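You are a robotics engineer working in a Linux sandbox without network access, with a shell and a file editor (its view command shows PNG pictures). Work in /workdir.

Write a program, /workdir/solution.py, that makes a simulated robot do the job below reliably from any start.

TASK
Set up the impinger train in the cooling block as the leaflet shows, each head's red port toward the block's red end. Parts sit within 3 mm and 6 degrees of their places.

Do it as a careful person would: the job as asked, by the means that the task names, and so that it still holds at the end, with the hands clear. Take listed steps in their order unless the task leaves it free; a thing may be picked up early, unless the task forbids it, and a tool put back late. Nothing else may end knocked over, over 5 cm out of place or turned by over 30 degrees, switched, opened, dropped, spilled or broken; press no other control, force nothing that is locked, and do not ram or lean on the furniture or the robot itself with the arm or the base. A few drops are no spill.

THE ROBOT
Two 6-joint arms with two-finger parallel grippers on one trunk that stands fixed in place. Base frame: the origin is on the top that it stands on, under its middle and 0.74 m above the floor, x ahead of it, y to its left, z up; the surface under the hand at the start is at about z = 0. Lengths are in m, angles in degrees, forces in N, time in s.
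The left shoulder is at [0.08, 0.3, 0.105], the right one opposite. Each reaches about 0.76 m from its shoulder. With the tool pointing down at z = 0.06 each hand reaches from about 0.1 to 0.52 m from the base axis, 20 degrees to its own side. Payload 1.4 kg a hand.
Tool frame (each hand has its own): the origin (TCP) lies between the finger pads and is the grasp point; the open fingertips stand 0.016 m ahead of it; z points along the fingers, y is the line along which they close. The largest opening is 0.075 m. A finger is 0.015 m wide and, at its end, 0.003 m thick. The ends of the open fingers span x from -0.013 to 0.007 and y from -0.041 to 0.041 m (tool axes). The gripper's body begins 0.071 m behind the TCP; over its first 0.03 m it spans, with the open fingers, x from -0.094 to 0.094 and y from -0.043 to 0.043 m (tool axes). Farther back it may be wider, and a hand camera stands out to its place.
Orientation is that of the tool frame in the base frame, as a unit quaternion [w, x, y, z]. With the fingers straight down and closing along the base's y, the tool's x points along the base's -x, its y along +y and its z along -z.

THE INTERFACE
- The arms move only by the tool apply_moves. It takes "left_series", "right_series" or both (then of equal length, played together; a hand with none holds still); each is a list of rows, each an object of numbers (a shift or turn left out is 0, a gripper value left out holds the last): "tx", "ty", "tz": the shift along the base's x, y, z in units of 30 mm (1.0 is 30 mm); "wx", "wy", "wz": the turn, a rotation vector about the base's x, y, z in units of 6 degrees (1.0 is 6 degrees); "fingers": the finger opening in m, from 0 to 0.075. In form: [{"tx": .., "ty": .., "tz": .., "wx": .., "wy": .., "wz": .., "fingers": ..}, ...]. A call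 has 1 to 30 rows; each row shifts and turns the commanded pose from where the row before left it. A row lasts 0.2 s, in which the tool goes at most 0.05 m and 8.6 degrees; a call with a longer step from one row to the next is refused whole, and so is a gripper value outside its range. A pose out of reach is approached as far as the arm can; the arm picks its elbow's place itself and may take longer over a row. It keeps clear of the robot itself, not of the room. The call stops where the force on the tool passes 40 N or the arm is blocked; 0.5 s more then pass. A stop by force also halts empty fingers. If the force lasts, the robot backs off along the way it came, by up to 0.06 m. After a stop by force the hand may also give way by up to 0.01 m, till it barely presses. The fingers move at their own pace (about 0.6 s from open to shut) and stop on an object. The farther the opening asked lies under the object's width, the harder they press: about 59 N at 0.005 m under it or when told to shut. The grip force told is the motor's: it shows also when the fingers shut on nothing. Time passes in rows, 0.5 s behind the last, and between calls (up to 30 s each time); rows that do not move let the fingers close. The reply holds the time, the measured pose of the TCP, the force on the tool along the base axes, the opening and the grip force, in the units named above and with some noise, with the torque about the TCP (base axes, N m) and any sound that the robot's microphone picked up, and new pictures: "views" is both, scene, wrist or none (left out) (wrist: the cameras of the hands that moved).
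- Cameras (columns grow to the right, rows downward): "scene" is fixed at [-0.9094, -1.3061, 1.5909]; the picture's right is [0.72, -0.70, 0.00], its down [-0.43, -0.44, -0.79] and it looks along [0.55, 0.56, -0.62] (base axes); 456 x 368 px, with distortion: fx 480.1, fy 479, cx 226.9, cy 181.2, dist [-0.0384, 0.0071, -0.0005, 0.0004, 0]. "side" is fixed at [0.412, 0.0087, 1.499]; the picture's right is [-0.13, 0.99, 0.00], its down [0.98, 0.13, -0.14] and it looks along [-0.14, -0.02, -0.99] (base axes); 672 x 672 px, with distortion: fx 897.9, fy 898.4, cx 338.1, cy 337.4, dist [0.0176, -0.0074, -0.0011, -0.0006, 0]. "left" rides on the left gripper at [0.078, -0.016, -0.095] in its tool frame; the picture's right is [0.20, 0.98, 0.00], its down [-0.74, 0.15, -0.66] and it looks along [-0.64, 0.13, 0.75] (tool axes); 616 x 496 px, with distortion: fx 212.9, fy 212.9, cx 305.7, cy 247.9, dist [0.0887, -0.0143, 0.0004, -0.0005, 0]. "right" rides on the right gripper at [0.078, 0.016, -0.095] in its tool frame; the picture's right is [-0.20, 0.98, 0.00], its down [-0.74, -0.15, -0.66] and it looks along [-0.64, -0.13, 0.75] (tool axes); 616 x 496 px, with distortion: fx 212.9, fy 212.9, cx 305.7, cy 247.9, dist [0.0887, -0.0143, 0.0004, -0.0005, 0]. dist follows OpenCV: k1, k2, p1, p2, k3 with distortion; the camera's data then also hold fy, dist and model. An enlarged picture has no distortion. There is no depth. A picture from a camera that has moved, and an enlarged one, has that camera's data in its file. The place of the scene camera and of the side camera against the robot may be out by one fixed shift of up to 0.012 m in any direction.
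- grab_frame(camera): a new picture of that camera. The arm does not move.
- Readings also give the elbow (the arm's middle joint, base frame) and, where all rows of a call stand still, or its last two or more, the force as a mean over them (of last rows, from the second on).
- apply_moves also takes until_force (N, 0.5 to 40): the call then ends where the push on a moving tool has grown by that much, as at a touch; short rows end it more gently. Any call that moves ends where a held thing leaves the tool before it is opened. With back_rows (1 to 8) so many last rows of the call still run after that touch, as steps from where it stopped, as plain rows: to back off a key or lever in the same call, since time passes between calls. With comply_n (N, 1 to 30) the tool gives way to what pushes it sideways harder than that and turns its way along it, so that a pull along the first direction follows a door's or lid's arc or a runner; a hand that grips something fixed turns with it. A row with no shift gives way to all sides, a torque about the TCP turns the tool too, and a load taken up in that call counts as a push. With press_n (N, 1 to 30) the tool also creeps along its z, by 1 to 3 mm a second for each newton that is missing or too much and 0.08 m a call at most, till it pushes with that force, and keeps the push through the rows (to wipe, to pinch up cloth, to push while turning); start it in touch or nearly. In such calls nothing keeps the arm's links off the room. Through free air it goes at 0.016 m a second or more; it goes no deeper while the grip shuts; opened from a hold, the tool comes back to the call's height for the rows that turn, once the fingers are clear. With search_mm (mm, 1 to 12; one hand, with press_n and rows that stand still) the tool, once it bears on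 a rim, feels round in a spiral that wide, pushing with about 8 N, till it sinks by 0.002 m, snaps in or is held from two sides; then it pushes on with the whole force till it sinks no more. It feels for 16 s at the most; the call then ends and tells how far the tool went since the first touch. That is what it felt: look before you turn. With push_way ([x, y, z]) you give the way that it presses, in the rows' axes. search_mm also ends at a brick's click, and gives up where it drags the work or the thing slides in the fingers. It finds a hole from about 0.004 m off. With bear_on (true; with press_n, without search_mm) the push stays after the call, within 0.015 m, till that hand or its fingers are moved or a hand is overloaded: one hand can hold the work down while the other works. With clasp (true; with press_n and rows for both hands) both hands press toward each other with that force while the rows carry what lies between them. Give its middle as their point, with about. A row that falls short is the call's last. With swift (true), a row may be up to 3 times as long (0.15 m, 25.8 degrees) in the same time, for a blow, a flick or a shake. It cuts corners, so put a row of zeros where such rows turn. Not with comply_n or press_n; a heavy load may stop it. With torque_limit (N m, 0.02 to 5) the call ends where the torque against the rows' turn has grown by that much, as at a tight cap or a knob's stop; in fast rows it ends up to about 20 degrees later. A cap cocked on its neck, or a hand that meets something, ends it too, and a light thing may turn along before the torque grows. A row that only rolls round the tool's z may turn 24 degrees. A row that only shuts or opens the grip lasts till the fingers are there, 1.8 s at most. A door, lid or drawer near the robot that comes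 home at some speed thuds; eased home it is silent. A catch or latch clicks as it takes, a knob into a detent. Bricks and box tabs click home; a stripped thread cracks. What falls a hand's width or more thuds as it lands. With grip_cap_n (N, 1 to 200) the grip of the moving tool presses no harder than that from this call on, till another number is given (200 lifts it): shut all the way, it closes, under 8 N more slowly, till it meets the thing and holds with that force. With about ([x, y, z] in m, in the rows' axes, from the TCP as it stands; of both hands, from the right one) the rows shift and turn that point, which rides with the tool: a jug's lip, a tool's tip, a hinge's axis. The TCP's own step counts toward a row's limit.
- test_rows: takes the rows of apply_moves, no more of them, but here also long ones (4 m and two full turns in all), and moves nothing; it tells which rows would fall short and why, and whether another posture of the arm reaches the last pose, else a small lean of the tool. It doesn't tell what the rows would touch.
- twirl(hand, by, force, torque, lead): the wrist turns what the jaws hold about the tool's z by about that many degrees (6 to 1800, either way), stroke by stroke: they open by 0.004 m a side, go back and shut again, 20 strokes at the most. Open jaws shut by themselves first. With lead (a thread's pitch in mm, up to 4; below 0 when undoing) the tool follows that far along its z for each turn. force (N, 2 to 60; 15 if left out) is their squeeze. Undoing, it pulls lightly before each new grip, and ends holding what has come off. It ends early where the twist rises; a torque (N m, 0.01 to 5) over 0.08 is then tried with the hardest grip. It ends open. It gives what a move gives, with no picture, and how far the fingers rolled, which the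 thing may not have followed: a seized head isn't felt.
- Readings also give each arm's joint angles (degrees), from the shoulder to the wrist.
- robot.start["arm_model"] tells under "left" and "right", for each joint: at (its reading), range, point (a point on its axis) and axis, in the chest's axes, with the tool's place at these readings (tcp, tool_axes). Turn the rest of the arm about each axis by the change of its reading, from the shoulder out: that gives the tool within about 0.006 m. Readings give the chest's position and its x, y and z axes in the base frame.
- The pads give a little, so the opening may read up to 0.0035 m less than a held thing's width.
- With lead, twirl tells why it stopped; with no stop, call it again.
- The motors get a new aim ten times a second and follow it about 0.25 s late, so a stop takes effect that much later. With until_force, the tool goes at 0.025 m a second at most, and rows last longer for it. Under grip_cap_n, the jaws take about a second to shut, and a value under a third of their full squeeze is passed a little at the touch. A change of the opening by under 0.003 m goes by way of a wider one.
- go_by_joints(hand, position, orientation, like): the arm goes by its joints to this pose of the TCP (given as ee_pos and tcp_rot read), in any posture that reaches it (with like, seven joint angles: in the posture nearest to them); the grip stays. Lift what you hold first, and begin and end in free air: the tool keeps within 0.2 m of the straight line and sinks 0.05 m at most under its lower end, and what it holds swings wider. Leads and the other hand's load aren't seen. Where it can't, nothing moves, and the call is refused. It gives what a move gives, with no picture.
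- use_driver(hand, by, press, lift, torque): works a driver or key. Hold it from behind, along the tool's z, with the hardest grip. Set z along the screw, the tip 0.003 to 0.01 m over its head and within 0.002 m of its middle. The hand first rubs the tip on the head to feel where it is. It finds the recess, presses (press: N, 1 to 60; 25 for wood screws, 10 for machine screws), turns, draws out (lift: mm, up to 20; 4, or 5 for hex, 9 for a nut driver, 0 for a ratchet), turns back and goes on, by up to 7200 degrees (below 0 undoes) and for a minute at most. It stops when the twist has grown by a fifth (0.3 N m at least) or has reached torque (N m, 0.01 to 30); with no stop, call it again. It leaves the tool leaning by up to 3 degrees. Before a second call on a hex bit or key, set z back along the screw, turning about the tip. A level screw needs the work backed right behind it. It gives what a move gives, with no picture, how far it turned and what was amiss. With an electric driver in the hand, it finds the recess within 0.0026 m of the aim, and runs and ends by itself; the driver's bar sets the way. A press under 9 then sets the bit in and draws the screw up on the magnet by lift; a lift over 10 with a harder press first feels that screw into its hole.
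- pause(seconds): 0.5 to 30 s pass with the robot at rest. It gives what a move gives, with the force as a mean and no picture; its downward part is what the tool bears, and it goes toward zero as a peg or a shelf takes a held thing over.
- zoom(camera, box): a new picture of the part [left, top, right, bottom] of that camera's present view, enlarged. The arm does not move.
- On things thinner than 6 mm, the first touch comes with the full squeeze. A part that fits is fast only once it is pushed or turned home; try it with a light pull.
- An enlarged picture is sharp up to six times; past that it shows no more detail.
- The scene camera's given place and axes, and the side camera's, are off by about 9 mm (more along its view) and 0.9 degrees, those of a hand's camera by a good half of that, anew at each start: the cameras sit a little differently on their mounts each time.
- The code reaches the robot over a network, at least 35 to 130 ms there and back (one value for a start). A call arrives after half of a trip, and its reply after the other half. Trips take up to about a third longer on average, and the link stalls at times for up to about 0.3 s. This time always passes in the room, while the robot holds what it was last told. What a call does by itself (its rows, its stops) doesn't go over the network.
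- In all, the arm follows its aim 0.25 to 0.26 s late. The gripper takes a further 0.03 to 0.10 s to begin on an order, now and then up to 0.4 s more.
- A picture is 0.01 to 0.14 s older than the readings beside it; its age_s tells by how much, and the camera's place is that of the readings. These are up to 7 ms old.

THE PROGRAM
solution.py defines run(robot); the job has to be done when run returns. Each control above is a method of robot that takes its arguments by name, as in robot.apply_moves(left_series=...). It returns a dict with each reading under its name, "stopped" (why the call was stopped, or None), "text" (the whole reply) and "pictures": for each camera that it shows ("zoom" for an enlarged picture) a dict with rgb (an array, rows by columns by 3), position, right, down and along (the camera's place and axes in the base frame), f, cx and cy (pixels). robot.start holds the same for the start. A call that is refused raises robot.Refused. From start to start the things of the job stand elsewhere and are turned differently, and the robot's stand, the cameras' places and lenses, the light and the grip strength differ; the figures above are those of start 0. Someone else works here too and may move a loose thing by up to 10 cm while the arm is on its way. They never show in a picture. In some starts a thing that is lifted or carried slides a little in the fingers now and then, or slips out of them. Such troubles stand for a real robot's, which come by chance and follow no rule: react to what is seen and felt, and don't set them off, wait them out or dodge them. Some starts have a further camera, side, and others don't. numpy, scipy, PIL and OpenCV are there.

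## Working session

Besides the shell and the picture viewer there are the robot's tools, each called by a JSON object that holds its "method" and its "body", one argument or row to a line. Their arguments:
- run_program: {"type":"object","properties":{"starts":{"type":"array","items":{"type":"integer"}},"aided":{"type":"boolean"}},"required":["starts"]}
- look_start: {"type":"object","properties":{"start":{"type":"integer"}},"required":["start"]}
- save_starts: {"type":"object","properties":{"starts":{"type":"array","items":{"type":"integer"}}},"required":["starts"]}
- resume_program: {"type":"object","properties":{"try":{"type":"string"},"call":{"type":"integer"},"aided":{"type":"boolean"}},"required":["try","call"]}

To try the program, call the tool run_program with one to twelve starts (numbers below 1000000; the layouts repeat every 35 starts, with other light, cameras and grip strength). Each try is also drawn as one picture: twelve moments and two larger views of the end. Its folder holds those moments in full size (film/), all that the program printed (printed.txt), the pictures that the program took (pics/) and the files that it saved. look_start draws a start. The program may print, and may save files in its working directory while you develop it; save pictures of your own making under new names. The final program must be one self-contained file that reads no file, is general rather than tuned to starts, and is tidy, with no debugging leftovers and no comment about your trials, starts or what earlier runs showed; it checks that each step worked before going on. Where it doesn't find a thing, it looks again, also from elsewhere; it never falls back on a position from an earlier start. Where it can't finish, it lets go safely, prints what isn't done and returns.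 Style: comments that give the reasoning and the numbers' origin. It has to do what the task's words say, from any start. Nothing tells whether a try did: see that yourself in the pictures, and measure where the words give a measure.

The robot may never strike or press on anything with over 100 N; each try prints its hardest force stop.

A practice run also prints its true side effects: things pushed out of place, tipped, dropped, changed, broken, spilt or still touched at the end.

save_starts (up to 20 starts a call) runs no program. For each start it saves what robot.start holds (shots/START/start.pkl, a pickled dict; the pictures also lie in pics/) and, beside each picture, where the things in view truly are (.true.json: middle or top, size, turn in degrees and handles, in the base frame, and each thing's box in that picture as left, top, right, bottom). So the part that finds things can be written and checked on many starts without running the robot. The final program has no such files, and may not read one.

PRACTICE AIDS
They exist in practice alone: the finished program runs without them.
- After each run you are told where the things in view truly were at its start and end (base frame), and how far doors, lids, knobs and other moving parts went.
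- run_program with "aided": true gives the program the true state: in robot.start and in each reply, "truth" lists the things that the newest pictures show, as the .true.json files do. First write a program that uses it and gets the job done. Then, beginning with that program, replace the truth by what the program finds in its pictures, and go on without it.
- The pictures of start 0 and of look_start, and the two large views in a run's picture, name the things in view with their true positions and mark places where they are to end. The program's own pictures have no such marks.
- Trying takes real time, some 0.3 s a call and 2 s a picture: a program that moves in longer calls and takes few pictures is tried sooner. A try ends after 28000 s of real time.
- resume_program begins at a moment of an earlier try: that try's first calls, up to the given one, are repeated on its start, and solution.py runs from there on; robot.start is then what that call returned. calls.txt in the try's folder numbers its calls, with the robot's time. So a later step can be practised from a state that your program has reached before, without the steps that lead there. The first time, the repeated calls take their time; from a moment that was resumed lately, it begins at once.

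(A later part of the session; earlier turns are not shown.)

```bash
cd /workdir; cat src/30_things.py src/35_body.py
```

```text
# ---------------------------------------------------------------------------
# The kit. Sizes (mm) are measured from enlarged pictures of its parts.
# ---------------------------------------------------------------------------

WELLS = (105, 35, -35, -105)  # along the block, from its red end
WELL_FLOOR, BOTTLE_TALL = 6, 105
HEAD_SEAT = 21  # from a head's top face to the underside of its flange
PORT, PORT_DEEP = 10.5, 12  # a port's distance from the head's axis, and its depth
LEG = 35 - PORT  # a bridge reaches from one head's port to the next one's


def block_shape():
    """Origin under its middle, x toward the red end."""
    shape = Shape(3).box([0, 0, 20], [300, 60, 40], ANY).box([0, 0, 3], [344, 24, 6])
    for x in WELLS:
        shape.ring([x, 0, 40], 17.7, ANY)
    shape.dabs([[140, 0, 40]], RED).dabs([[-140, 0, 40]], BLUE)
    return shape.stripe([140, 0, 40], [0, 26, 0], [-6, 0, 0], RED).stripe([-140, 0, 40], [0, 26, 0], [-6, 0, 0], BLUE)


def stand_shape():
    shape = Shape(4).box([0, 0, 3], [240, 72, 6], SLATE).box([0, 0, 94], [240, 46, 4], SLATE)
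    for x in (-118, 118):
        shape.box([x, 0, 49], [4, 46, 86], SLATE)
    for x in (-87, -29, 29, 87):
        shape.ring([x, 0, 96], 13, SLATE, inside=False)
    return shape.dabs([[x, y, 96] for y in (0, -16, 16) for x in (58, -58, 0, 110, -110)], SLATE)


def rack_shape():
    """The dark bar with holes for the small fittings."""
    shape = Shape(4).box([0, 0, 10], [330, 44, 20], DARK)
    return shape.dabs([[x, y, 20] for y in (-12, 12) for x in (75, -75, 0, 155, -155)], DARK)


def leaflet_shape():
    """An A3 board that leans back by 28 degrees on its prop. Origin in the middle of its foot."""
    lean = axis_rot(1, 28 * DEG)
    shape = Shape(6).box(lean @ [2, 0, 148.5] + [0, 0, 3], [4, 420, 297], WHITE, lean)
    shape.box([125, 0, 45], [136, 340, 90])
    return shape.dabs([lean @ [0, y, z] for z in (30, 150, 280) for y in (100, -100, 195, -195)], WHITE)


def bottle_shape(colour):
    """Origin in the middle of its bottom."""
    shape = Shape(2).turned(0, 42, 16, 16, ANY, "low").turned(42, 93, 16.15, 16.15, colour)
    shape.turned(93, BOTTLE_TALL, 16, 16, ANY, "high").ring(EZ * BOTTLE_TALL, 13.8, ANY)
    shape.ring(EZ * 42, 16.15, colour, None, inside=False).ring(EZ * 93, 16.15, colour, None)
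    return shape.dabs([EZ * z for z in (68, 56, 80, 48, 87)], colour, skin=16.2)


def head_shape():
    """Origin in the middle of its top face, x toward the red port."""
    shape = Shape().box([0, 0, -8.5], [42, 21, 17], WHITE).turned(-HEAD_SEAT, -17, 18, 18, WHITE, "low high")
    shape.turned(-28.3, -HEAD_SEAT, 12.6, 12.6, WHITE).turned(-32, -28.3, 10.5, 12.6, WHITE, "low")
    shape.turned(-98.5, -32, 2.9, 2.9, WHITE).turned(-107, -98.5, 1.1, 2.9, WHITE, "low")
    shape.dabs([EZ * z for z in (-70, -24, -95, -45, -82, -57)], WHITE)
    for x, colour in ((PORT, RED), (-PORT, BLUE)):
        shape.ring([x, 0, 0], 9.5, colour).ring([x, 0, 0], 5.85, colour, inside=False)
        shape.dabs([[x + 7.7 * np.cos(a), 7.7 * np.sin(a), 0] for a in np.arange(6) * np.pi / 3], colour, EZ)
        for side in (1, -1):
            shape.stripe([x, side * 10.5, -12.6], [-side * 8, 0, 0], [0, 0, 0.5], colour)
    return shape


def bridge_shape():
    """Origin between the ends of its legs."""
    shape = Shape(1).box([0, 0, 40], [24, 13, 13], GREEN, rounded=1)
    bend = np.linspace(0, np.pi / 2, 5)
    for side in (1, -1):
        run = [[side * LEG, 0, 1.5]] + [[side * (LEG - 11 + 11 * np.cos(a)), 0, 29 + 11 * np.sin(a)] for a in bend]
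        shape.cone([side * LEG, 0, 0], run[0], 3, 4, ANY).ring([side * LEG, 0, 0], 3, ANY, -EZ, 0.67)
        for a, b in zip(run, run[1:]):
            shape.cone(a, b, 4, 4, ANY)
    return shape.dabs([[x, 0, 40] for x in (0, -8, 8)], GREEN)


def spigot(colour):
    return Shape(1).turned(0, 1.6, 2.8, 4, colour, "low").turned(1.6, PORT_DEEP, 4, 4, colour)


def nozzle_shape():
    shape = spigot(RED).turned(PORT_DEEP, 29, 7.5, 7.5, RED, "low").turned(29, 42.5, 7.5, 11, RED, "high")
    return shape.dabs([EZ * z for z in (24, 33, 15, 7)], RED)


def nipple_shape():
    shape = spigot(BLUE).turned(PORT_DEEP, 25, 8, 8, BLUE, "low high")
    shape.turned(25, 37, 3.9, 3.9, BLUE).turned(37, 42, 3.9, 2.85, BLUE, "high")
    return shape.dabs([EZ * z for z in (19, 27, 13, 7, 35)], BLUE)


def turns(step, upto=360):
    return axis_rot(2, np.arange(0, upto, step) * DEG)


def attitudes(step, tilts=(0,), rolls=(0,), upto=360):
    """Rotations: rolled about the own axis, tipped over by a tilt, and turned on the bench in steps (degrees)."""
    return np.concatenate([turns(step, upto) @ axis_rot(0, tilt * DEG) @ axis_rot(2, roll * DEG)
                           for tilt in tilts for roll in rolls])


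def grips(centre, closing, width, leans, depths, cost=0.0):
    """Grips that close along one line of a part: (tool pose in the part's frame, width, cost) each.

    The tool leans round that line; at lean 0 it points down the part. A depth
    is how far (mm) ahead of the TCP, toward the fingertips, the line lies.
    """
    closing = unit(closing)
    ahead = -EZ if abs(closing[2]) < 0.5 else EY
    upright = np.c_[np.cross(closing, ahead), closing, ahead]
    return [(pose(upright @ axis_rot(1, -lean * DEG), np.multiply(centre, MM)) @ pose(position=-EZ * depth * MM),
             width * MM, cost + (depth / 10) ** 2) for lean in leans for depth in depths]


class Kind:
    """One sort of thing: its shape, the turns that leave it the same, how it may rest and how it may be held."""

    def __init__(self, name, shape, alike, rests, holds=(), steady=(), fine=6, twin=None):
        self.name, self.shape, self.alike = name, shape.done(), pose(alike)
        self.rests, self.steady = self.on_bench(rests), self.on_bench(steady)
        self.grips, self.widths, self.grip_costs = (np.array([hold[k] for hold in holds]) for k in range(3))
        self.fine = fine * MM  # the step in which pictures are searched for it
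        self.colour = int(self.shape.paint[0, 7])
        self.twins = [pose()] + ([] if twin is None else [twin])  # poses that are easily taken for each other

    def on_bench(self, groups):
        rotations = np.concatenate([np.zeros((0, 3, 3)), *groups])
        return pose(rotations, -(rotations @ self.shape.corners.T)[:, 2].min(1)[:, None] * EZ)


def end_for_end(middle):
    return pose(axis_rot(0, np.pi), EZ * 2 * middle * MM)


ROUND, TWOFOLD, ONE_WAY = turns(15), turns(180), turns(360)
LEANS, ALL_ROUND = range(-90, 91, 15), range(-180, 180, 15)

BLOCK = Kind("cooling block", block_shape(), ONE_WAY, [turns(3)], fine=5)
STAND = Kind("head stand", stand_shape(), TWOFOLD, [turns(3, 180)])
RACK = Kind("fittings rack", rack_shape(), TWOFOLD, [turns(2.5, 180)])
LEAFLET = Kind("leaflet", leaflet_shape(), ONE_WAY, [axis_rot(2, np.arange(-45, 46, 3) * DEG)], fine=10)
BLUE_BOTTLE, YELLOW_BOTTLE, ORANGE_BOTTLE = BOTTLES = [
    Kind(name + " bottle", bottle_shape(colour), ROUND, [attitudes(360), attitudes(8, [90])],
         grips([0, 0, 90], EY, 32, LEANS, [2, 7]), [attitudes(360)], fine=2, twin=end_for_end(67.5))
    for name, colour in (("blue", BLUE), ("yellow", YELLOW), ("orange", ORANGE))]
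# A head lies on its flange, alone or with its tip or its top edge down, or it leans on something.
HEAD = Kind("head", head_shape(), ONE_WAY,
            [attitudes(8, [77, 90, 104, 117, 132], [-30, 0, 30, 90]), attitudes(15, [180], upto=180)],
            [hold for side in (1, -1) for hold in grips([0, 0, -8.5], EX * side, 42, ALL_ROUND, [4, 9])
             + grips([0, 0, -6], EY * side, 21, LEANS, [9], 0.3)]
            + [hold for turn in ROUND for z in (-48, -68, -88)
               for hold in grips([0, 0, z], turn[0], 6, range(45, 136, 22), [8], -z / 30)],
            [attitudes(30, [90])], fine=2.5, twin=pose(TWOFOLD[1]))
BRIDGE = Kind("bridge", bridge_shape(), TWOFOLD, [attitudes(8, [0, 180], upto=180), attitudes(8, [20, 86])],
              grips([0, 0, 40], EY, 13, LEANS, [4, 9]) + grips([0, 0, 24], EX, 2 * LEG + 8, LEANS, [12, 14.5], 1)
              + [hold for side in (1, -1) for hold in grips([0, 0, 40], EZ * side, 13, range(-30, 31, 15), [11.5], 1)],
              [attitudes(30, upto=180), attitudes(30, [86])], fine=1.8)
NOZZLE = Kind("nozzle", nozzle_shape(), ROUND, [attitudes(360, [0, 180]), attitudes(10, [83])],
              grips([0, 0, 19], EY, 15, ALL_ROUND, [8, 11, 13]) + grips([0, 0, 42], EY, 22, ALL_ROUND, [6, 10], 0.8),
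              [attitudes(360), attitudes(30, [83])], fine=1.5)
NIPPLE = Kind("nipple", nipple_shape(), ROUND, [attitudes(360), attitudes(10, [90])],
              grips([0, 0, 18.5], EY, 16, LEANS, [6, 10, 13]), [attitudes(360), attitudes(30, [90])], fine=1.5,
              twin=end_for_end(18.5))
# The leaflet's steps in their order: bottles from the red end, heads, bridges, inlet and outlet.
PARTS = [BLUE_BOTTLE, *BOTTLES, *[HEAD] * 4, *[BRIDGE] * 3, NOZZLE, NIPPLE]


# ---------------------------------------------------------------------------
# The robot's own bulk, as balls (x, y, z, radius). Sizes (mm) are measured from pictures of it.
# ---------------------------------------------------------------------------

WIDE_OPEN = 75 * MM


def beads(a, b, radius, count):
    return np.c_[np.linspace(a, b, count), np.full(count, radius)] * MM


def finger_back(z):
    """A finger is a wedge: its front is straight at x = 6.5 mm, and this is its back."""
    return np.interp(z, [-52, -46, -36, -20, 0, 16], [-94, -70, -53, -37, -19, -5.5])


def finger_balls():
    """The finger on the tool's +y side when shut, with its carrier."""
    rows = []
    for z in (14.5, 12, 9, 5.5, 1.5, -3, -8.5, -15, -24, -36, -52, -72):
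        half = np.interp(z, [-55, -45, -13, 0, 16], [25, 21.7, 8, 5.5, 2.8]) / 2
        rows.append(beads([6.5 - half, half, z], [finger_back(z) + half, half, z], half * 1.08, 5))
    return np.concatenate(rows)


def finger_outline():
    """What a hand's camera sees of its open fingers."""
    shape = Shape(1).box([0, 0, 0], [0.01] * 3)
    corners = np.array([[-50.7, 2.15, -36], [-18.7, 0, 0], [-5.05, 0, 16], [6, 0, 16],
                        [6, 2.8, 16], [6.3, 5.45, 0], [6.6, 7.95, -13], [6.6, 21.7, -45]]) * MM + EY * WIDE_OPEN / 2
    for side in (1, -1):
        run = corners * [1, side, 1]
        for a, b, out in zip(run, run[1:], [-EY * side] * 3 + [EZ] + [EY * side] * 3):
            shape.line(a, b, EX, EX, out, DARK)
    return shape.dabs([[0, 0, 0]], DARK)


FINGER = finger_balls()
FINGERS = Kind("fingers", finger_outline(), ONE_WAY, [])
PALM = np.concatenate([beads([-83, y, -75], [-4, y, -75], 15, 5) for y in (-34, -11, 11, 34)]
                      + [beads([-82, 0, -97], [-82, 0, -97], 17, 1), beads([-44, 0, -105], [-44, 0, -166], 33, 3),
                         beads([-5, 0, -120], [62, 0, -117], 14, 4)])
CAMERA_CASE = beads([89, -18, -107], [89, 18, -107], 19, 2)  # of the left hand, of the right hand
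LINKS = [beads([0, 0, -80], [12, 0, 0], 50, 3),
         np.r_[beads([0, 0, 45], [0, 0, 215], 42, 5), beads([0, 0, 264], [0, 0, 264], 55, 1)],
         np.r_[beads([40, 0, 45], [40, 0, 45], 55, 1), beads([90, 0, 60], [245, 0, 60], 42, 5)],
         beads([35, 0, -30], [40, 0, -74], 42, 2)]
MAST = Kind("mast", Shape().turned(0, 50, 48, 48, None).turned(50, 100, 40, 34, None)
            .cone([0, 0, 70], [-330, 0, 620], 22, 22).cone([-330, 0, 620], [-330, 0, 900], 25, 25)
            .cone([-330, 0, 900], [-170, 0, 930], 30, 45).dabs([[0, 0, 0]], DARK), ONE_WAY, [])
FOOT_PLATE = Kind("foot plate", Shape().box([0, 0, 2.5], [76, 200, 5]).dabs([[0, 0, 0]], DARK), ONE_WAY, [])


def jaw_balls(opening):
    """Both fingers at one opening or at many."""
    one = FINGER + np.asarray(opening)[..., None, None] * [0, 0.5, 0, 0]
    return np.concatenate([one, one * [1, -1, 1, 1]], -2)


def placed(frames, balls):
    """Balls carried into one frame or many."""
    centres = balls[..., :3] @ np.swapaxes(frames[..., :3, :3], -1, -2) + frames[..., None, :3, 3]
    return np.concatenate([centres, np.broadcast_to(balls[..., 3:], centres.shape[:-1] + (1,))], -1)
```

```bash
cd /workdir; cat src/40_fit.py src/45_search.py
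```

```text
# ---------------------------------------------------------------------------
# Pictures, and fitting shapes to their edges
# ---------------------------------------------------------------------------

def ramp(x, zero, one):
    return np.clip((x - zero) / (one - zero), 0, 1)


def colour_table():
    """How well each colour of a balanced picture (64 levels a channel) suits each named colour."""
    levels = (np.arange(64, dtype=np.float32) + 0.5) / 64
    cube = np.stack(np.meshgrid(levels, levels, levels, indexing="ij"), -1).reshape(-1, 1, 3)
    hue, vivid, bright = cv2.cvtColor(cube, cv2.COLOR_RGB2HSV)[:, 0].T

    def tint(middle, sure, never, pale, full):
        off = np.abs((hue - middle + 180) % 360 - 180)
        return ramp(off, never, sure) * ramp(vivid, pale, full) * ramp(vivid * bright, 0.04, 0.09)

    # The bench is at hue 33 and saturation 0.5, so yellow and orange have to be more vivid than that.
    table = np.ones((10, len(hue)), np.float32)
    table[RED] = tint(358, 10, 19, 0.2, 0.36)
    table[BLUE] = tint(222, 18, 35, 0.24, 0.42)
    table[GREEN] = tint(130, 25, 50, 0.14, 0.3)
    table[YELLOW] = tint(49, 6, 11, 0.5, 0.68)
    table[ORANGE] = tint(21, 6, 11, 0.6, 0.75)
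    table[WOOD] = tint(33, 10, 20, 0.18, 0.3) * ramp(vivid, 0.8, 0.68)
    table[WHITE] = ramp(vivid, 0.32, 0.18) * ramp(bright, 0.26, 0.42)
    table[DARK] = ramp(vivid * bright, 0.13, 0.07) * ramp(bright, 0.68, 0.5)
    table[SLATE] = ramp(np.abs(hue - 212), 60, 30) * ramp(vivid, 0.03, 0.09) * ramp(vivid, 0.55, 0.42)
    return table


COLOUR_TABLE = colour_table()


def colour_index(rgb):
    level = (rgb.astype(np.uint8) >> 2).astype(np.int32)
    return level[..., 0] << 12 | level[..., 1] << 6 | level[..., 2]


def screened(points, balls):
    """Which points lie behind any of the balls; both are given in a camera's frame."""
    if not len(points):
        return np.zeros(0, bool)
    balls = balls[balls[:, 2] > 1.2 * balls[:, 3]]
    rays, far = unit(points), norm(balls[:, :3])
    seen_within = np.arcsin(np.minimum((balls[:, 3] + 0.8 * MM) / far, 1))
    middle = rays.mean(0)
    near = angle_between(balls[:, :3], middle) < angle_between(rays, middle).max() + seen_within
    behind = norm(points)[:, None] > (far - balls[:, 3])[near]
    return (behind & (rays @ unit(balls[near, :3]).T > np.cos(seen_within[near]))).any(1)


class View:
    """A picture without distortion, its camera's pose, and the parts of the robot that may be in its way."""

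    def __init__(self, rgb, f, centre, place, robot=np.zeros((0, 4))):
        self.levels = [rgb]
        self.f, self.centre, self.pose = f, np.array(centre, float), place
        self.screens = placed(inverse(place), robot)
        self.size = np.array(rgb.shape[1::-1])

    @property
    def eye(self):
        return self.pose[:3, 3]

    def level(self, k):
        """The picture halved k times."""
        while len(self.levels) <= k:
            self.levels.append(cv2.pyrDown(self.levels[-1]))
        return self.levels[k]

    def project(self, points):
        local = (points - self.eye) @ self.pose[:3, :3]
        return local[..., :2] / np.maximum(local[..., 2:], 1e-6) * self.f + self.centre

    def rays(self, pixels):
        flat = (np.asarray(pixels, float) - self.centre) / self.f
        return unit(np.concatenate([flat, np.ones_like(flat[..., :1])], -1) @ self.pose[:3, :3].T)

    def scale(self, point):
        """Pixels to the metre at that point."""
        return self.f / max((point - self.eye) @ self.pose[:3, 2], 0.02)

    def holds(self, pixels, border=2):
        return ((pixels > border) & (pixels < self.size - 1 - border)).all(-1)

    def blocked(self, points, bodies=()):
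        """Which points the robot (kept in the camera's frame) or the bodies hide."""
        return screened(apply(inverse(self.pose), points), self.screens) | hidden(self.eye, points, bodies, -0.3 * MM)


class Edges:
    """Edges of a picture that may belong to the visible edge points of a body: up to three for each point."""

    def __init__(self, body, view, others, reach):
        self.body, self.view = body, view
        self.scale = view.scale(body.middle)
        reach = max(reach * self.scale, 3.0)
        self.pixel = 2 ** int(np.clip(np.ceil(np.log2(reach / 12)), 0, 3))
        eye = apply(inverse(body.pose), view.eye)
        every = max(1, int(2.5 * self.pixel / (body.shape.spacing * self.scale)))
        place, tangent, out, colour, keep = body.shape.contour(eye, every)
        keep[keep] = ~body.shape.hides(eye, place[keep], -0.3 * MM - body.shape.rounded)
        self.possible = keep.sum()
        points = apply(body.pose, place)
        keep &= view.holds(view.project(points), 3 * self.pixel)
        keep[keep] = ~view.blocked(points[keep], [other for other in others if other is not body])
        self.points, self.colour, self.count = place[keep], colour[keep], int(keep.sum())
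        if not self.count:
            return
        self.pixels = view.project(points[keep])
        along = unit(view.project(apply(body.pose, self.points + 1e-4 * tangent[keep])) - self.pixels)
        outward = view.project(apply(body.pose, self.points + 1e-4 * out[keep])) - self.pixels
        self.normal = along[:, ::-1] * [1, -1]
        self.normal *= np.where(np.sum(self.normal * outward, 1) < 0, -1, 1)[:, None]
        self.search(along, int(np.ceil(reach / self.pixel)) + 3)

    def search(self, along, half):
        image = self.view.level(int(np.log2(self.pixel)))
        line = self.pixels[:, None] / self.pixel + self.normal[:, None] * np.arange(-half, half + 1)[:, None]
        profile = np.mean([cv2.remap(image, (line + along[:, None] * side).astype(np.float32), None,
                                     cv2.INTER_LINEAR, borderMode=cv2.BORDER_REPLICATE)
                           for side in (-1.2, 0, 1.2)], axis=0, dtype=np.float32)
        change = profile[:, 2:] - profile[:, :-2]
        grey = change.mean(-1)
        # A change of hue counts double: shadows and highlights change the brightness alone.
        slope = np.sqrt(grey ** 2 + 4 * np.mean((change - grey[..., None]) ** 2, -1))
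        before, peak, after = slope[:, :-2], slope[:, 1:-1], slope[:, 2:]
        suits = COLOUR_TABLE[self.colour[:, None], colour_index(profile)]
        inner, outer = np.maximum(suits[:, :-4], suits[:, 1:-3]), suits[:, 4:]
        strength = peak ** 2 / (peak ** 2 + 10 ** 2) * (peak >= before) * (peak > after) * (0.08 + 0.92 * inner)
        strength *= np.where(self.colour[:, None] >= RED, 1 - 0.6 * outer, 1)
        exact = np.arange(2 - half, half - 1) + 0.5 * (before - after) / np.minimum(before - 2 * peak + after, -1e-6)
        best = np.argsort(-strength, axis=1)[:, :3]
        self.strength = np.take_along_axis(strength, best, 1)
        self.offset = np.clip(np.take_along_axis(exact, best, 1), -half, half) * self.pixel

    def misses(self):
        """How far (pixels) each candidate lies outside its edge point, at the poses as they are now."""
        moved = self.view.project(apply(self.body.pose, self.points)) - self.pixels
        return self.offset - np.sum(moved * self.normal, 1)[:, None]

    def pulls(self, blur):
        """Each point's miss and weight, with candidates weighed by their nearness; and the width used."""
        width = max(blur * self.scale, 0.7 * self.pixel)
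        misses = self.misses()
        weight = self.strength * np.exp(-0.5 * (misses / width) ** 2)
        total = weight.sum(1) + 1e-9
        return (weight * misses).sum(1) / total, total / (total + 0.15), width

    def agreement(self, blur=0.4 * MM):
        """For each point, from 0 to 1, how clearly the picture has an edge there."""
        width = max(blur * self.scale, 0.9 * self.pixel)
        return (self.strength * np.exp(-0.5 * (self.misses() / width) ** 2)).max(1)

    def slopes(self):
        """The points, and how their pixels move along the normals as they shift."""
        points = apply(self.body.pose, self.points)
        local = (points - self.view.eye) @ self.view.pose[:3, :3]
        inward = -np.sum(self.normal * local[:, :2], 1) / local[:, 2]
        return points, np.c_[self.normal, inward] * (self.view.f / local[:, 2:]) @ self.view.pose[:3, :3].T


def doubt(shift, turn):
    """Information matrix of a pose that is known to so many mm and degrees (one number or three for each)."""
    return np.diag(1 / np.r_[np.ones(3) * shift * MM, np.ones(3) * turn * DEG] ** 2)


def fit(bodies, views, free, others=(), reach=4 * MM):
    """Move the free bodies and views till the bodies' edges lie on the pictures' edges.

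    free maps each of them to the information that ties it to its present pose.
    Returns the last Edges and, for each free one, its covariance.
    """
    slot = {node: slice(6 * k, 6 * k + 6) for k, node in enumerate(free)}
    anchor = {node: node.pose for node in free}
    scene = list(bodies) + [other for other in others if other not in bodies]
    reaches = [reach / 2.2 ** k for k in range(8) if reach / 2.2 ** k > 1.2 * MM] + [0.9 * MM]
    for reach in reaches:
        found = [Edges(body, view, scene, reach) for body in bodies for view in views]
        found = [edges for edges in found if edges.count > 5]
        for blur in reach * np.array([0.5, 0.4, 0.3, 0.22, 0.16]):
            matrix, pull = np.zeros((6 * len(free),) * 2), np.zeros(6 * len(free))
            for node, information in free.items():
                matrix[slot[node], slot[node]] = information
                pull[slot[node]] = information @ gap(node.pose, anchor[node])
            for edges in found:
                miss, weight, width = edges.pulls(blur)
                points, slope = edges.slopes()
                rows = np.zeros((edges.count, len(pull)))
                for node, sign in ((edges.body, 1), (edges.view, -1)):
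                    if node in slot:
                        rows[:, slot[node]] = sign * np.c_[slope, np.cross(points - node.pose[:3, 3], slope)]
                # Neighbouring points err alike, so each counts as if it were twice as unsure as the width.
                weighed = rows.T * (weight / (2 * width) ** 2)
                matrix += weighed @ rows
                pull += weighed @ miss
            step = np.linalg.solve(matrix, pull)
            for node in free:
                node.pose = nudged(node.pose, step[slot[node]])
    spread = np.linalg.inv(matrix)
    return found, {node: spread[slot[node], slot[node]] for node in free}


def support(found, body):
    """The share of the body's visible edge points that have an edge, and how many views' worth are visible."""
    own = [edges for edges in found if edges.body is body]
    if not own:
        return 0.0, 0.0
    return (float(np.concatenate([edges.agreement() for edges in own]).mean()),
            sum(edges.count / edges.possible for edges in own))


# ---------------------------------------------------------------------------
# Searching a picture for a thing
# ---------------------------------------------------------------------------

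def white_balance(rgb):
    """Channel gains that make the room's grey things grey and give the bench its usual brightness."""
    pixels = cv2.pyrDown(rgb).reshape(-1, 3).astype(float)
    pixels = pixels[(pixels.max(1) < 245) & (pixels.min(1) > 25)]
    gains = np.ones(3)
    for limit in (0.3, 0.22, 0.15):
        even = pixels * gains
        grey = pixels[np.ptp(even, axis=1) < limit * even.max(1)]
        if len(grey) > 50:
            gains = grey.mean() / grey.mean(0)
    even = pixels * gains
    bench = even[even[:, 0] > 1.4 * even[:, 2], 0]
    return gains * (np.clip(160 / np.median(bench), 0.8, 1.8) if len(bench) > 50 else 1)


def grid(size, step=1):
    return np.stack(np.meshgrid(np.arange(0, size[0], step), np.arange(0, size[1], step)), -1)


def at_height(view, rays, z):
    return view.eye + rays * ((z - view.eye[2]) / np.minimum(rays[..., 2], -0.05))[..., None]


class Clues:
    """A picture shrunk to two pixels a search step: its colours, its edges' directions, and what known things cover."""
    HEIGHTS = np.array([3, 11, 18, 28, 38, 55, 75, 94, 103, 130]) * MM

    def __init__(self, view, spot, step, known):
        shrink = min(1.0, 2 / (step * view.scale(spot)))
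        image = cv2.resize(view.level(0), None, fx=shrink, fy=shrink, interpolation=cv2.INTER_AREA)
        self.view = View(image, view.f * shrink, (view.centre + 0.5) * shrink - 0.5, view.pose)
        self.colours = colour_index(image)
        shades = image.astype(np.float32)
        shades = 2 * shades - shades.mean(-1, keepdims=True)
        dx, dy = cv2.Sobel(shades, -1, 1, 0) / 8, cv2.Sobel(shades, -1, 0, 1) / 8
        xx, xy, yy = (dx * dx).mean(-1), (dx * dy).mean(-1), (dy * dy).mean(-1)
        # With doubled angles, an edge counts for a line along it and against one across it.
        self.grain = [cv2.GaussianBlur(part / (xx + yy + 4 ** 2), (0, 0), 0.8) for part in (yy - xx, -2 * xy)]
        # Below this height a pixel's line of sight is behind something known.
        rays = self.view.rays(grid(self.view.size, 2) + 0.5)
        cover = np.zeros(rays.shape[:2], np.float32)
        for z in self.HEIGHTS:
            still = cover >= cover.max() if z == self.HEIGHTS[0] else still
            still[still] = view.blocked(at_height(view, rays[still], z), known)
            cover[still] = z
        self.cover = np.repeat(np.repeat(cover, 2, 0), 2, 1)[:image.shape[0], :image.shape[1]].copy()
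        self.cover[[0, -1]] = self.cover[:, [0, -1]] = 1

    def suits(self, colour):
        return COLOUR_TABLE[colour][self.colours]

    def lookup(self, local):
        """Flat pixel numbers of points given in the camera's frame."""
        zoom = np.float32(self.view.f) / np.maximum(local[..., 2], 1e-3)
        column, row = (np.clip(local[..., k] * zoom + np.float32(self.view.centre[k] + 0.5), 0,
                               self.view.size[k] - 1).astype(np.int32) for k in (0, 1))
        return row * int(self.view.size[0]) + column


def guesses(kind, view, spot, span, floors, known, count):
    """The likeliest distinct poses of a thing that rests within a span of the spot, on one of the floors.

    Every pixel of its colour is tried as the place of each of its first two
    dabs, in every resting pose. The other dabs weed these out; edges rank the rest.
    """
    clues = Clues(view, spot, kind.fine, known)
    shape, turn = kind.shape, kind.rests[:, :3, :3]
    eyes = (view.eye - spot) @ turn + shape.middle
    to_camera = np.swapaxes(turn, 1, 2) @ view.pose[:3, :3]

    def laid(points):
        heights = np.einsum("rkj,rj->rk", points, turn[:, 2]) + kind.rests[:, 2, 3:]
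        return (points @ to_camera).astype(np.float32), heights.astype(np.float32)

    dabs, colours, _ = shape.painted(eyes)
    all_round = np.flatnonzero(norm(shape.paint[:, 3:6]) == 0)
    dabs, dab_heights = laid(dabs)
    suits = {colour: cv2.dilate(clues.suits(colour), np.ones((3, 3))).ravel() for colour in set(colours[all_round])}
    points, tangents, _, _, facing = shape.contour(eyes, 3)
    chosen = np.argsort(-1.0 * facing - np.arange(facing.shape[1]) * 0.618 % 1, axis=1)[:, :72, None]
    (points, heights), (tangents, _) = (laid(np.take_along_axis(a, chosen, 1)) for a in (points, tangents))
    cover, (straight, slanted) = clues.cover.ravel(), (part.ravel() for part in clues.grain)

    def ranked(rays, below, anchor, floor):
        ray, rest = np.nonzero(dab_heights[:, anchor] + floor + 3 * MM > below[:, None])
        far = (dab_heights[rest, anchor] + floor - view.eye[2]) / rays[ray, 2]
        origin = (rays @ view.pose[:3, :3])[ray].astype(np.float32) * far[:, None].astype(np.float32) - dabs[rest, anchor]
        score = np.zeros(len(rest), np.float32)
        for k in all_round[all_round != anchor]:
            pixel = clues.lookup(origin + dabs[rest, k])
            unseen = cover[pixel] > dab_heights[rest, k] + floor
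            score -= np.where(unseen, 1.2 / len(all_round), 1 - suits[colours[k]][pixel])
            keep = score > -max(0.95, 0.25 * len(all_round))
            origin, rest, score = origin[keep], rest[keep], score[keep]
        for stage, share in ((slice(0, 12), 5), (slice(12, 32), 4), (slice(32, 72), 8)):
            local, along = origin[:, None] + points[rest, stage], tangents[rest, stage]
            pixel = clues.lookup(local)
            du, dv = (along[..., k] * local[..., 2] - along[..., 2] * local[..., k] for k in (0, 1))
            match = (straight[pixel] * (du * du - dv * dv) + slanted[pixel] * 2 * du * dv) / (du * du + dv * dv + 1e-9)
            score += np.where(cover[pixel] > heights[rest, stage] + floor + 3 * MM, 0.15, match).sum(1)
            keep = np.argsort(-score)[:max(200, len(score) // share)]
            origin, rest, score = origin[keep], rest[keep], score[keep]
        return score, pose(turn[rest], apply(view.pose, origin))

    rays, below = clues.view.rays(grid(clues.view.size, 2)), clues.cover[::2, ::2]
    found = [(np.zeros(0), np.zeros((0, 4, 4)))]
    for floor, anchor in itertools.product(floors, (0, 1)):
        off = at_height(view, rays, floor + np.median(dab_heights[:, anchor])) - spot
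        use = (clues.suits(colours[anchor])[::2, ::2] > 0.3) & (norm(off[..., :2]) < span) & (rays[..., 2] < -0.1)
        use &= below < floor + dab_heights[:, anchor].max() + 3 * MM
        batches = 1 + use.sum() * len(turn) // 60000  # keeps the arrays small
        found += [ranked(rays[use][k::batches], below[use][k::batches], anchor, floor) for k in range(min(batches, 25))]
    scores, poses = (np.concatenate(column) for column in zip(*found))
    poses, best = poses[np.argsort(-scores)], []
    probes = np.c_[[shape.middle, shape.middle + EZ * shape.radius], [1, 1]].T
    while len(poses) and len(best) < count:
        best.append(poses[0])
        moved = np.abs((poses - poses[0]) @ probes).max((1, 2))
        rolled = np.abs(poses[:, :3, 0] @ poses[0, :3, 0]) < (0.75 if len(kind.alike) < 3 else -1)
        poses = poses[(moved > 4 * kind.fine) | rolled]
    return [Body(kind, place) for place in best]


def colour_spots(kind, view, middle, half, known):
    """Places within a box of the bench that show the thing's colour, those that nothing known explains first."""
    clues = Clues(view, middle, 4 * MM, known)
    height = apply(kind.rests[0], kind.shape.paint[0, :3])[2]
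    places = at_height(view, clues.view.rays(grid(clues.view.size)), max(height, 20 * MM))
    inside = (np.abs(places - middle)[..., :2] < half).all(-1) & (clues.cover < 0.1)
    explained = cv2.dilate(clues.cover, np.ones((5, 5))) > 0
    weight = (clues.suits(kind.colour) * inside * np.where(explained, 0.1, 1)).astype(np.float32)
    weight = cv2.GaussianBlur(weight, (0, 0), 0.15 * kind.shape.radius * clues.view.scale(middle))
    spots = []
    while weight.max() > 0.06 and len(spots) < 10:
        best = np.unravel_index(weight.argmax(), weight.shape)
        spots.append((places[best], weight[best] > 0.11))
        weight[norm(places - places[best]) < max(0.9 * kind.shape.radius, 30 * MM)] = 0
    return spots


def colour_match(body, views, others):
    """The mean, over the body's colours that can be seen, of how well their dabs show them."""
    seen = {}
    for view in views:
        eye = apply(inverse(body.pose), view.eye)
        places, colours, keep = body.shape.painted(eye)
        faces = body.shape.paint[:, 3:6]
        keep &= (norm(faces) == 0) | ~body.shape.hides(eye, places + faces * MM, 0)
        places = apply(body.pose, places)
        keep &= view.holds(view.project(places), 4) & ~view.blocked(places, [b for b in others if b is not body])
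        around = grid((3, 3)).reshape(-1, 2) - 1
        for (u, v), colour in zip(np.round(view.project(places[keep])).astype(int), colours[keep]):
            shades = view.level(0)[v + around[:, 1], u + around[:, 0]]
            seen.setdefault(colour, []).append(COLOUR_TABLE[colour, colour_index(shades)].max())
    return float(np.mean([np.mean(marks) for marks in seen.values()])) if seen else 0.0
```

```bash
cd /workdir; cat src/50_arm.py src/55_room.py
```

```text
# ---------------------------------------------------------------------------
# Cameras and arms
# ---------------------------------------------------------------------------

class Trouble(Exception):
    """A step did not work. The job goes on from what can be seen afterwards."""


def squared_up(rotation):
    u, _, v = np.linalg.svd(rotation)
    return u @ v


def told_pose(picture):
    return pose(squared_up(np.transpose([picture[axis] for axis in ("right", "down", "along")])), picture["position"])


class Camera:
    """A camera that is fixed in the room, or one that rides on an arm."""

    def __init__(self, robot, name, arms):
        self.robot, self.name, self.arms = robot, name, arms
        self.arm = next((arm for arm in arms if arm.side == name), None)
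        first = robot.start["pictures"][name]
        self.lens = np.array([[first["f"], 0, first["cx"]], [0, first.get("fy", first["f"]), first["cy"]], [0, 0, 1]])
        self.distortion = np.array(first.get("dist", np.zeros(5)), float)
        self.blank, self.gains, self.place = first["rgb"], white_balance(first["rgb"]), told_pose(first)

    def outlook(self, q=None):
        """What the camera would see (with its arm at q), without taking a picture."""
        postures = [q if arm is self.arm and q is not None else arm.q for arm in self.arms]
        place = self.place
        if self.arm:
            place = self.arm.chain.tool(postures[self.arms.index(self.arm)]) @ self.arm.mount
        robot = np.concatenate([arm.balls(q, arm.opening) for arm, q in zip(self.arms, postures)])
        # An enlarged picture has no distortion, which costs it up to a tenth of the field.
        return View(self.blank, self.lens[0, 0] * (1 + max(self.distortion[0], 0)), self.lens[:2, 2], place, robot)

    def look(self, points):
        """An enlarged picture that takes in these points, or None if they are out of sight."""
        outlook = self.outlook()
        local = apply(inverse(outlook.pose), points)
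        flat = np.clip(local / np.maximum(local[:, 2:], 0.01), -1.5, 1.5) * [1, 1, 0] + EZ
        pixels = cv2.projectPoints(flat, np.zeros(3), np.zeros(3), self.lens, self.distortion)[0][:, 0]
        low, high = np.clip([pixels.min(0) - 2, pixels.max(0) + 3], 0, outlook.size)
        if (high - low).min() < 8:
            return None
        half = outlook.size / 2 * max(((high - low) / outlook.size).max(), 1 / 6)  # six times is as sharp as it gets
        middle = np.clip((low + high) / 2, half, outlook.size - half)
        box = [int(round(edge)) for edge in np.r_[middle - half, middle + half]]
        picture = self.robot.zoom(camera=self.name, box=box)["pictures"]["zoom"]
        rgb = cv2.transform(picture["rgb"], np.diag(self.gains))
        view = View(rgb, picture["f"], (picture["cx"], picture["cy"]), self.place)
        view.screens, view.camera, view.told = outlook.screens, self, told_pose(picture)
        if self.arm:
            view.pose = self.arm.camera_pose(view.told)
        return view


class Arm:
    """An arm in true coordinates: its readings corrected by each joint's slip and by the shift of its foot."""

    def __init__(self, robot, side):
        self.robot, self.side, self.way = robot, side, 1 if side == "left" else -1
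        self.told, self.chain = Chain(side, robot.start), Chain(side, robot.start)
        right, along = [0.2029 * self.way, 0.9792, 0], [-0.6430, 0.1333 * self.way, 0.7542]
        self.told_mount = pose(squared_up(np.c_[right, np.cross(along, right), along]), [0.0779, -0.0161 * self.way, -0.0949])
        self.palm = np.r_[PALM, CAMERA_CASE[:1] if side == "left" else CAMERA_CASE[1:]]
        self.mount, self.load, self.grip = self.told_mount, None, None
        self.correct(np.zeros(6), np.zeros(3))
        self.take_in(robot.start)

    def correct(self, slip, shift):
        self.slip, self.chain.foot = slip, self.told.foot + shift
        self.chain.low, self.chain.high = self.told.low + np.maximum(slip, 0), self.told.high + np.minimum(slip, 0)

    def take_in(self, reply):
        w, x, y, z = reply[self.side + "_tcp_rot"]
        self.reading = pose(Rotation.from_quat([x, y, z, w]).as_matrix(), reply[self.side + "_ee_pos"])
        self.opening = reply[self.side + "_width"]

    @property
    def q(self):
        return self.told.solve(self.reading)[0] + self.slip

    @property
    def tool(self):
        return self.chain.tool(self.q)

    @property
    def parked(self):
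        """High up and turned outward, where it hides little of the bench."""
        return np.array([35 * self.way, -10, 85, 78, 0, 0]) * DEG

    def camera_pose(self, told):
        return self.chain.tool(self.told.solve(told @ inverse(self.told_mount))[0] + self.slip) @ self.mount

    def balls(self, q, opening):
        """The arm's bulk: its links from the foot out, its palm, its fingers."""
        links = self.chain.links(q)
        return np.concatenate([placed(links[..., k, :, :], balls) for k, balls in enumerate(LINKS)]
                              + [placed(links[..., 6, :, :], balls) for balls in (self.palm, jaw_balls(opening))], -2)

    def play(self, postures, opening=None, **options):
        """One row to each posture. Rows count from the present reading, so a miss is made up by the next call."""
        tools = [self.reading, *self.told.tool(np.asarray(postures) - self.slip)]
        steps = [gap(a, b) / np.repeat([30 * MM, 6 * DEG], 3) for a, b in zip(tools, tools[1:])]
        rows = [dict(zip(("tx", "ty", "tz", "wx", "wy", "wz"), step.tolist())) for step in steps]
        if opening is not None:
            rows[0]["fingers"] = float(np.clip(opening, 0, WIDE_OPEN))
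        for first in range(0, len(rows), 30):
            reply = self.robot.apply_moves(**{self.side + "_series": rows[first:first + 30]}, **options)
            self.take_in(reply)
            if self.load:
                self.load.pose = self.tool @ inverse(self.grip)
            if reply["stopped"]:
                raise Trouble(f"the {self.side} arm was stopped: {reply['stopped']}")

    def set_jaws(self, opening, **options):
        self.play([self.q], opening, **options)

    def follow(self, route, opening=None):
        """Go through the postures of a route, slowly at its corners: the arm lags and would cut them."""
        postures = []
        for a, b in zip([self.q, *route], route):
            tools = self.chain.tool(np.linspace(a, b, 11))
            steps = np.array([gap(*pair) for pair in zip(tools, tools[1:])])
            rows = 10 * max(norm(steps[:, :3]).max() / (40 * MM), norm(steps[:, 3:]).max() / (7.5 * DEG))
            paces = np.r_[0.3, 0.65, np.ones(max(0, int(np.ceil(rows - 1.9)))), 0.65, 0.3]
            postures += [a + (b - a) * share for share in np.cumsum(paces) / paces.sum()]
        self.play(postures, opening)

    def slide(self, target, pace=8 * MM):
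        """Go straight to a tool pose."""
        start = self.tool
        step = gap(start, target)
        rows = int(np.ceil(max(norm(step[:3]) / pace, norm(step[3:]) / (3 * DEG), 0.1)))
        postures, room = self.chain.solve(np.array([nudged(start, step * (k + 1) / rows) for k in range(rows)]))
        if room[-1] < 0:
            raise Trouble(f"the {self.side} arm does not reach there")
        self.play(postures)

    def settle(self, target, within, pace=8 * MM):
        """Slide to a tool pose and make up for what the joints' friction leaves undone."""
        for _ in range(4):
            self.slide(target, pace)
            miss = gap(self.tool, target)
            if norm(miss[:3]) < within and norm(miss[3:]) < 1.5 * DEG:
                return
            if norm(miss[:3]) > 8 * MM:
                raise Trouble(f"something holds the {self.side} hand back")


# ---------------------------------------------------------------------------
# Keeping clear
# ---------------------------------------------------------------------------

FAR = 25 * MM  # clearances are not told apart beyond this


class Bulk:
    """Balls as an obstacle."""

    def __init__(self, balls):
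        self.balls = balls
        self.corners = np.r_[balls[:, :3] - balls[:, 3:], balls[:, :3] + balls[:, 3:]]

    def distance(self, points):
        return (cdist(points, self.balls[:, :3]) - self.balls[:, 3]).min(1)


def slab(low, high):
    """A box (corners in m) to keep out of."""
    shape = Shape().box(np.add(low, high) / (2 * MM), np.subtract(high, low) / MM).dabs([[0, 0, 0]], ANY)
    return Body(Kind("space", shape, ONE_WAY, []), pose())


def clearance(balls, obstacles):
    """How far each ball is from the nearest obstacle."""
    flat = balls.reshape(-1, 4)
    x, y, z, radius = np.ascontiguousarray(flat.T)
    room = np.full(len(flat), FAR)
    if len(flat):
        reach = radius + FAR
        low, high = np.array([x, y, z]) - reach, np.array([x, y, z]) + reach
        lowest, highest = low.min(1), high.max(1)
        for obstacle in obstacles:
            corners = obstacle.corners
            a, b = corners.min(0), corners.max(0)
            if (highest > a).all() and (lowest < b).all():
                near = np.flatnonzero(((high > a[:, None]) & (low < b[:, None])).all(0))
                if len(near):
                    room[near] = np.minimum(room[near], obstacle.distance(flat[near, :3]) - radius[near])
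    return room.reshape(balls.shape[:-1])


class Room:
    """What one arm has to keep clear of: the things, the bench, the other arm and itself."""
    FOOT, ARM = len(LINKS[0]), sum(map(len, LINKS))

    def __init__(self, arm, obstacles):
        self.arm, self.obstacles = arm, obstacles

    def for_arm(self, q, opening):
        """The arm's least clearance from the things and from the bench, for each posture."""
        balls = self.arm.balls(q, opening)
        hand, column = balls[:, self.ARM::2], balls[:, :self.FOOT + 5]
        own = norm(hand[:, :, None, :3] - column[:, None, :, :3]) - hand[:, :, None, 3] - column[:, None, :, 3]
        balls = balls[:, self.FOOT + 1:]
        return (np.minimum(clearance(balls, self.obstacles).min(1), own.min((1, 2))),
                (balls[..., 2] - balls[..., 3]).min(1))

    def for_load(self, kind, poses):
        balls = placed(poses, kind.shape.balls)
        return np.minimum(clearance(balls, self.obstacles), balls[..., 2] - balls[..., 3]).min(-1)

    def on_way(self, q, opening):
        room = np.minimum(*self.for_arm(q, opening))
        if self.arm.load:
            room = np.minimum(room, self.for_load(self.arm.load.kind, self.arm.chain.tool(q) @ inverse(self.arm.grip)))
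        return room

    def route(self, goal, opening, rng):
        """Postures that lead from the present one to the goal, or None.

        It is the shortest way through a scatter of postures whose links are
        checked only when they would be used. It keeps 18 mm from everything,
        except that it may open up gradually from a tight start or goal.
        """
        chain, ends = self.arm.chain, np.array([self.arm.q, goal])
        lever = np.array([0.45, 0.45, 0.35, 0.25, 0.18, 0.14])  # m that the hand sweeps for a radian of each joint
        tight = self.on_way(ends, opening) - 1 * MM

        def free(q):
            needed = np.minimum(18 * MM, (tight + 0.15 * cdist(q * lever, ends * lever)).min(1))
            return (self.on_way(q, opening) > needed) & (chain.solve(chain.tool(q))[1] > -1 * DEG)

        def passable(a, b):
            return free(np.linspace(a, b, 3 + int(norm((b - a) * lever) / (12 * MM)))[1:-1]).all()

        if passable(*ends):
            return [goal]
        for spread in (0.05, 0.09, 0.14):
            between = ends[0] + np.clip(rng.uniform(-0.4, 1.4, (240, 1)), 0, 1) * (ends[1] - ends[0])
            between += rng.normal(size=(240, 6)) * rng.uniform(0.1, 1, (240, 1)) * spread / lever
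            between[:, 1] -= rng.uniform(0, 6 * spread, 240)  # leaning the shoulder back lifts the hand
            between = np.clip(between, chain.low + 4 * DEG, chain.high - 4 * DEG)
            nodes = np.r_[ends, between[free(between)]]
            lengths, checked = cdist(nodes * lever, nodes * lever) + 0.04, set()
            for _ in range(150):
                before = dijkstra(lengths, indices=1, return_predecessors=True)[1]
                if before[0] < 0:
                    break
                way = [0]
                while way[-1] != 1:
                    way.append(before[way[-1]])
                for a, b in zip(way, way[1:]):
                    if (a, b) not in checked and not passable(nodes[a], nodes[b]):
                        lengths[a, b] = lengths[b, a] = np.inf
                        break
                    checked.add((a, b))
                else:
                    return list(nodes[way[1:]])
        return None
```

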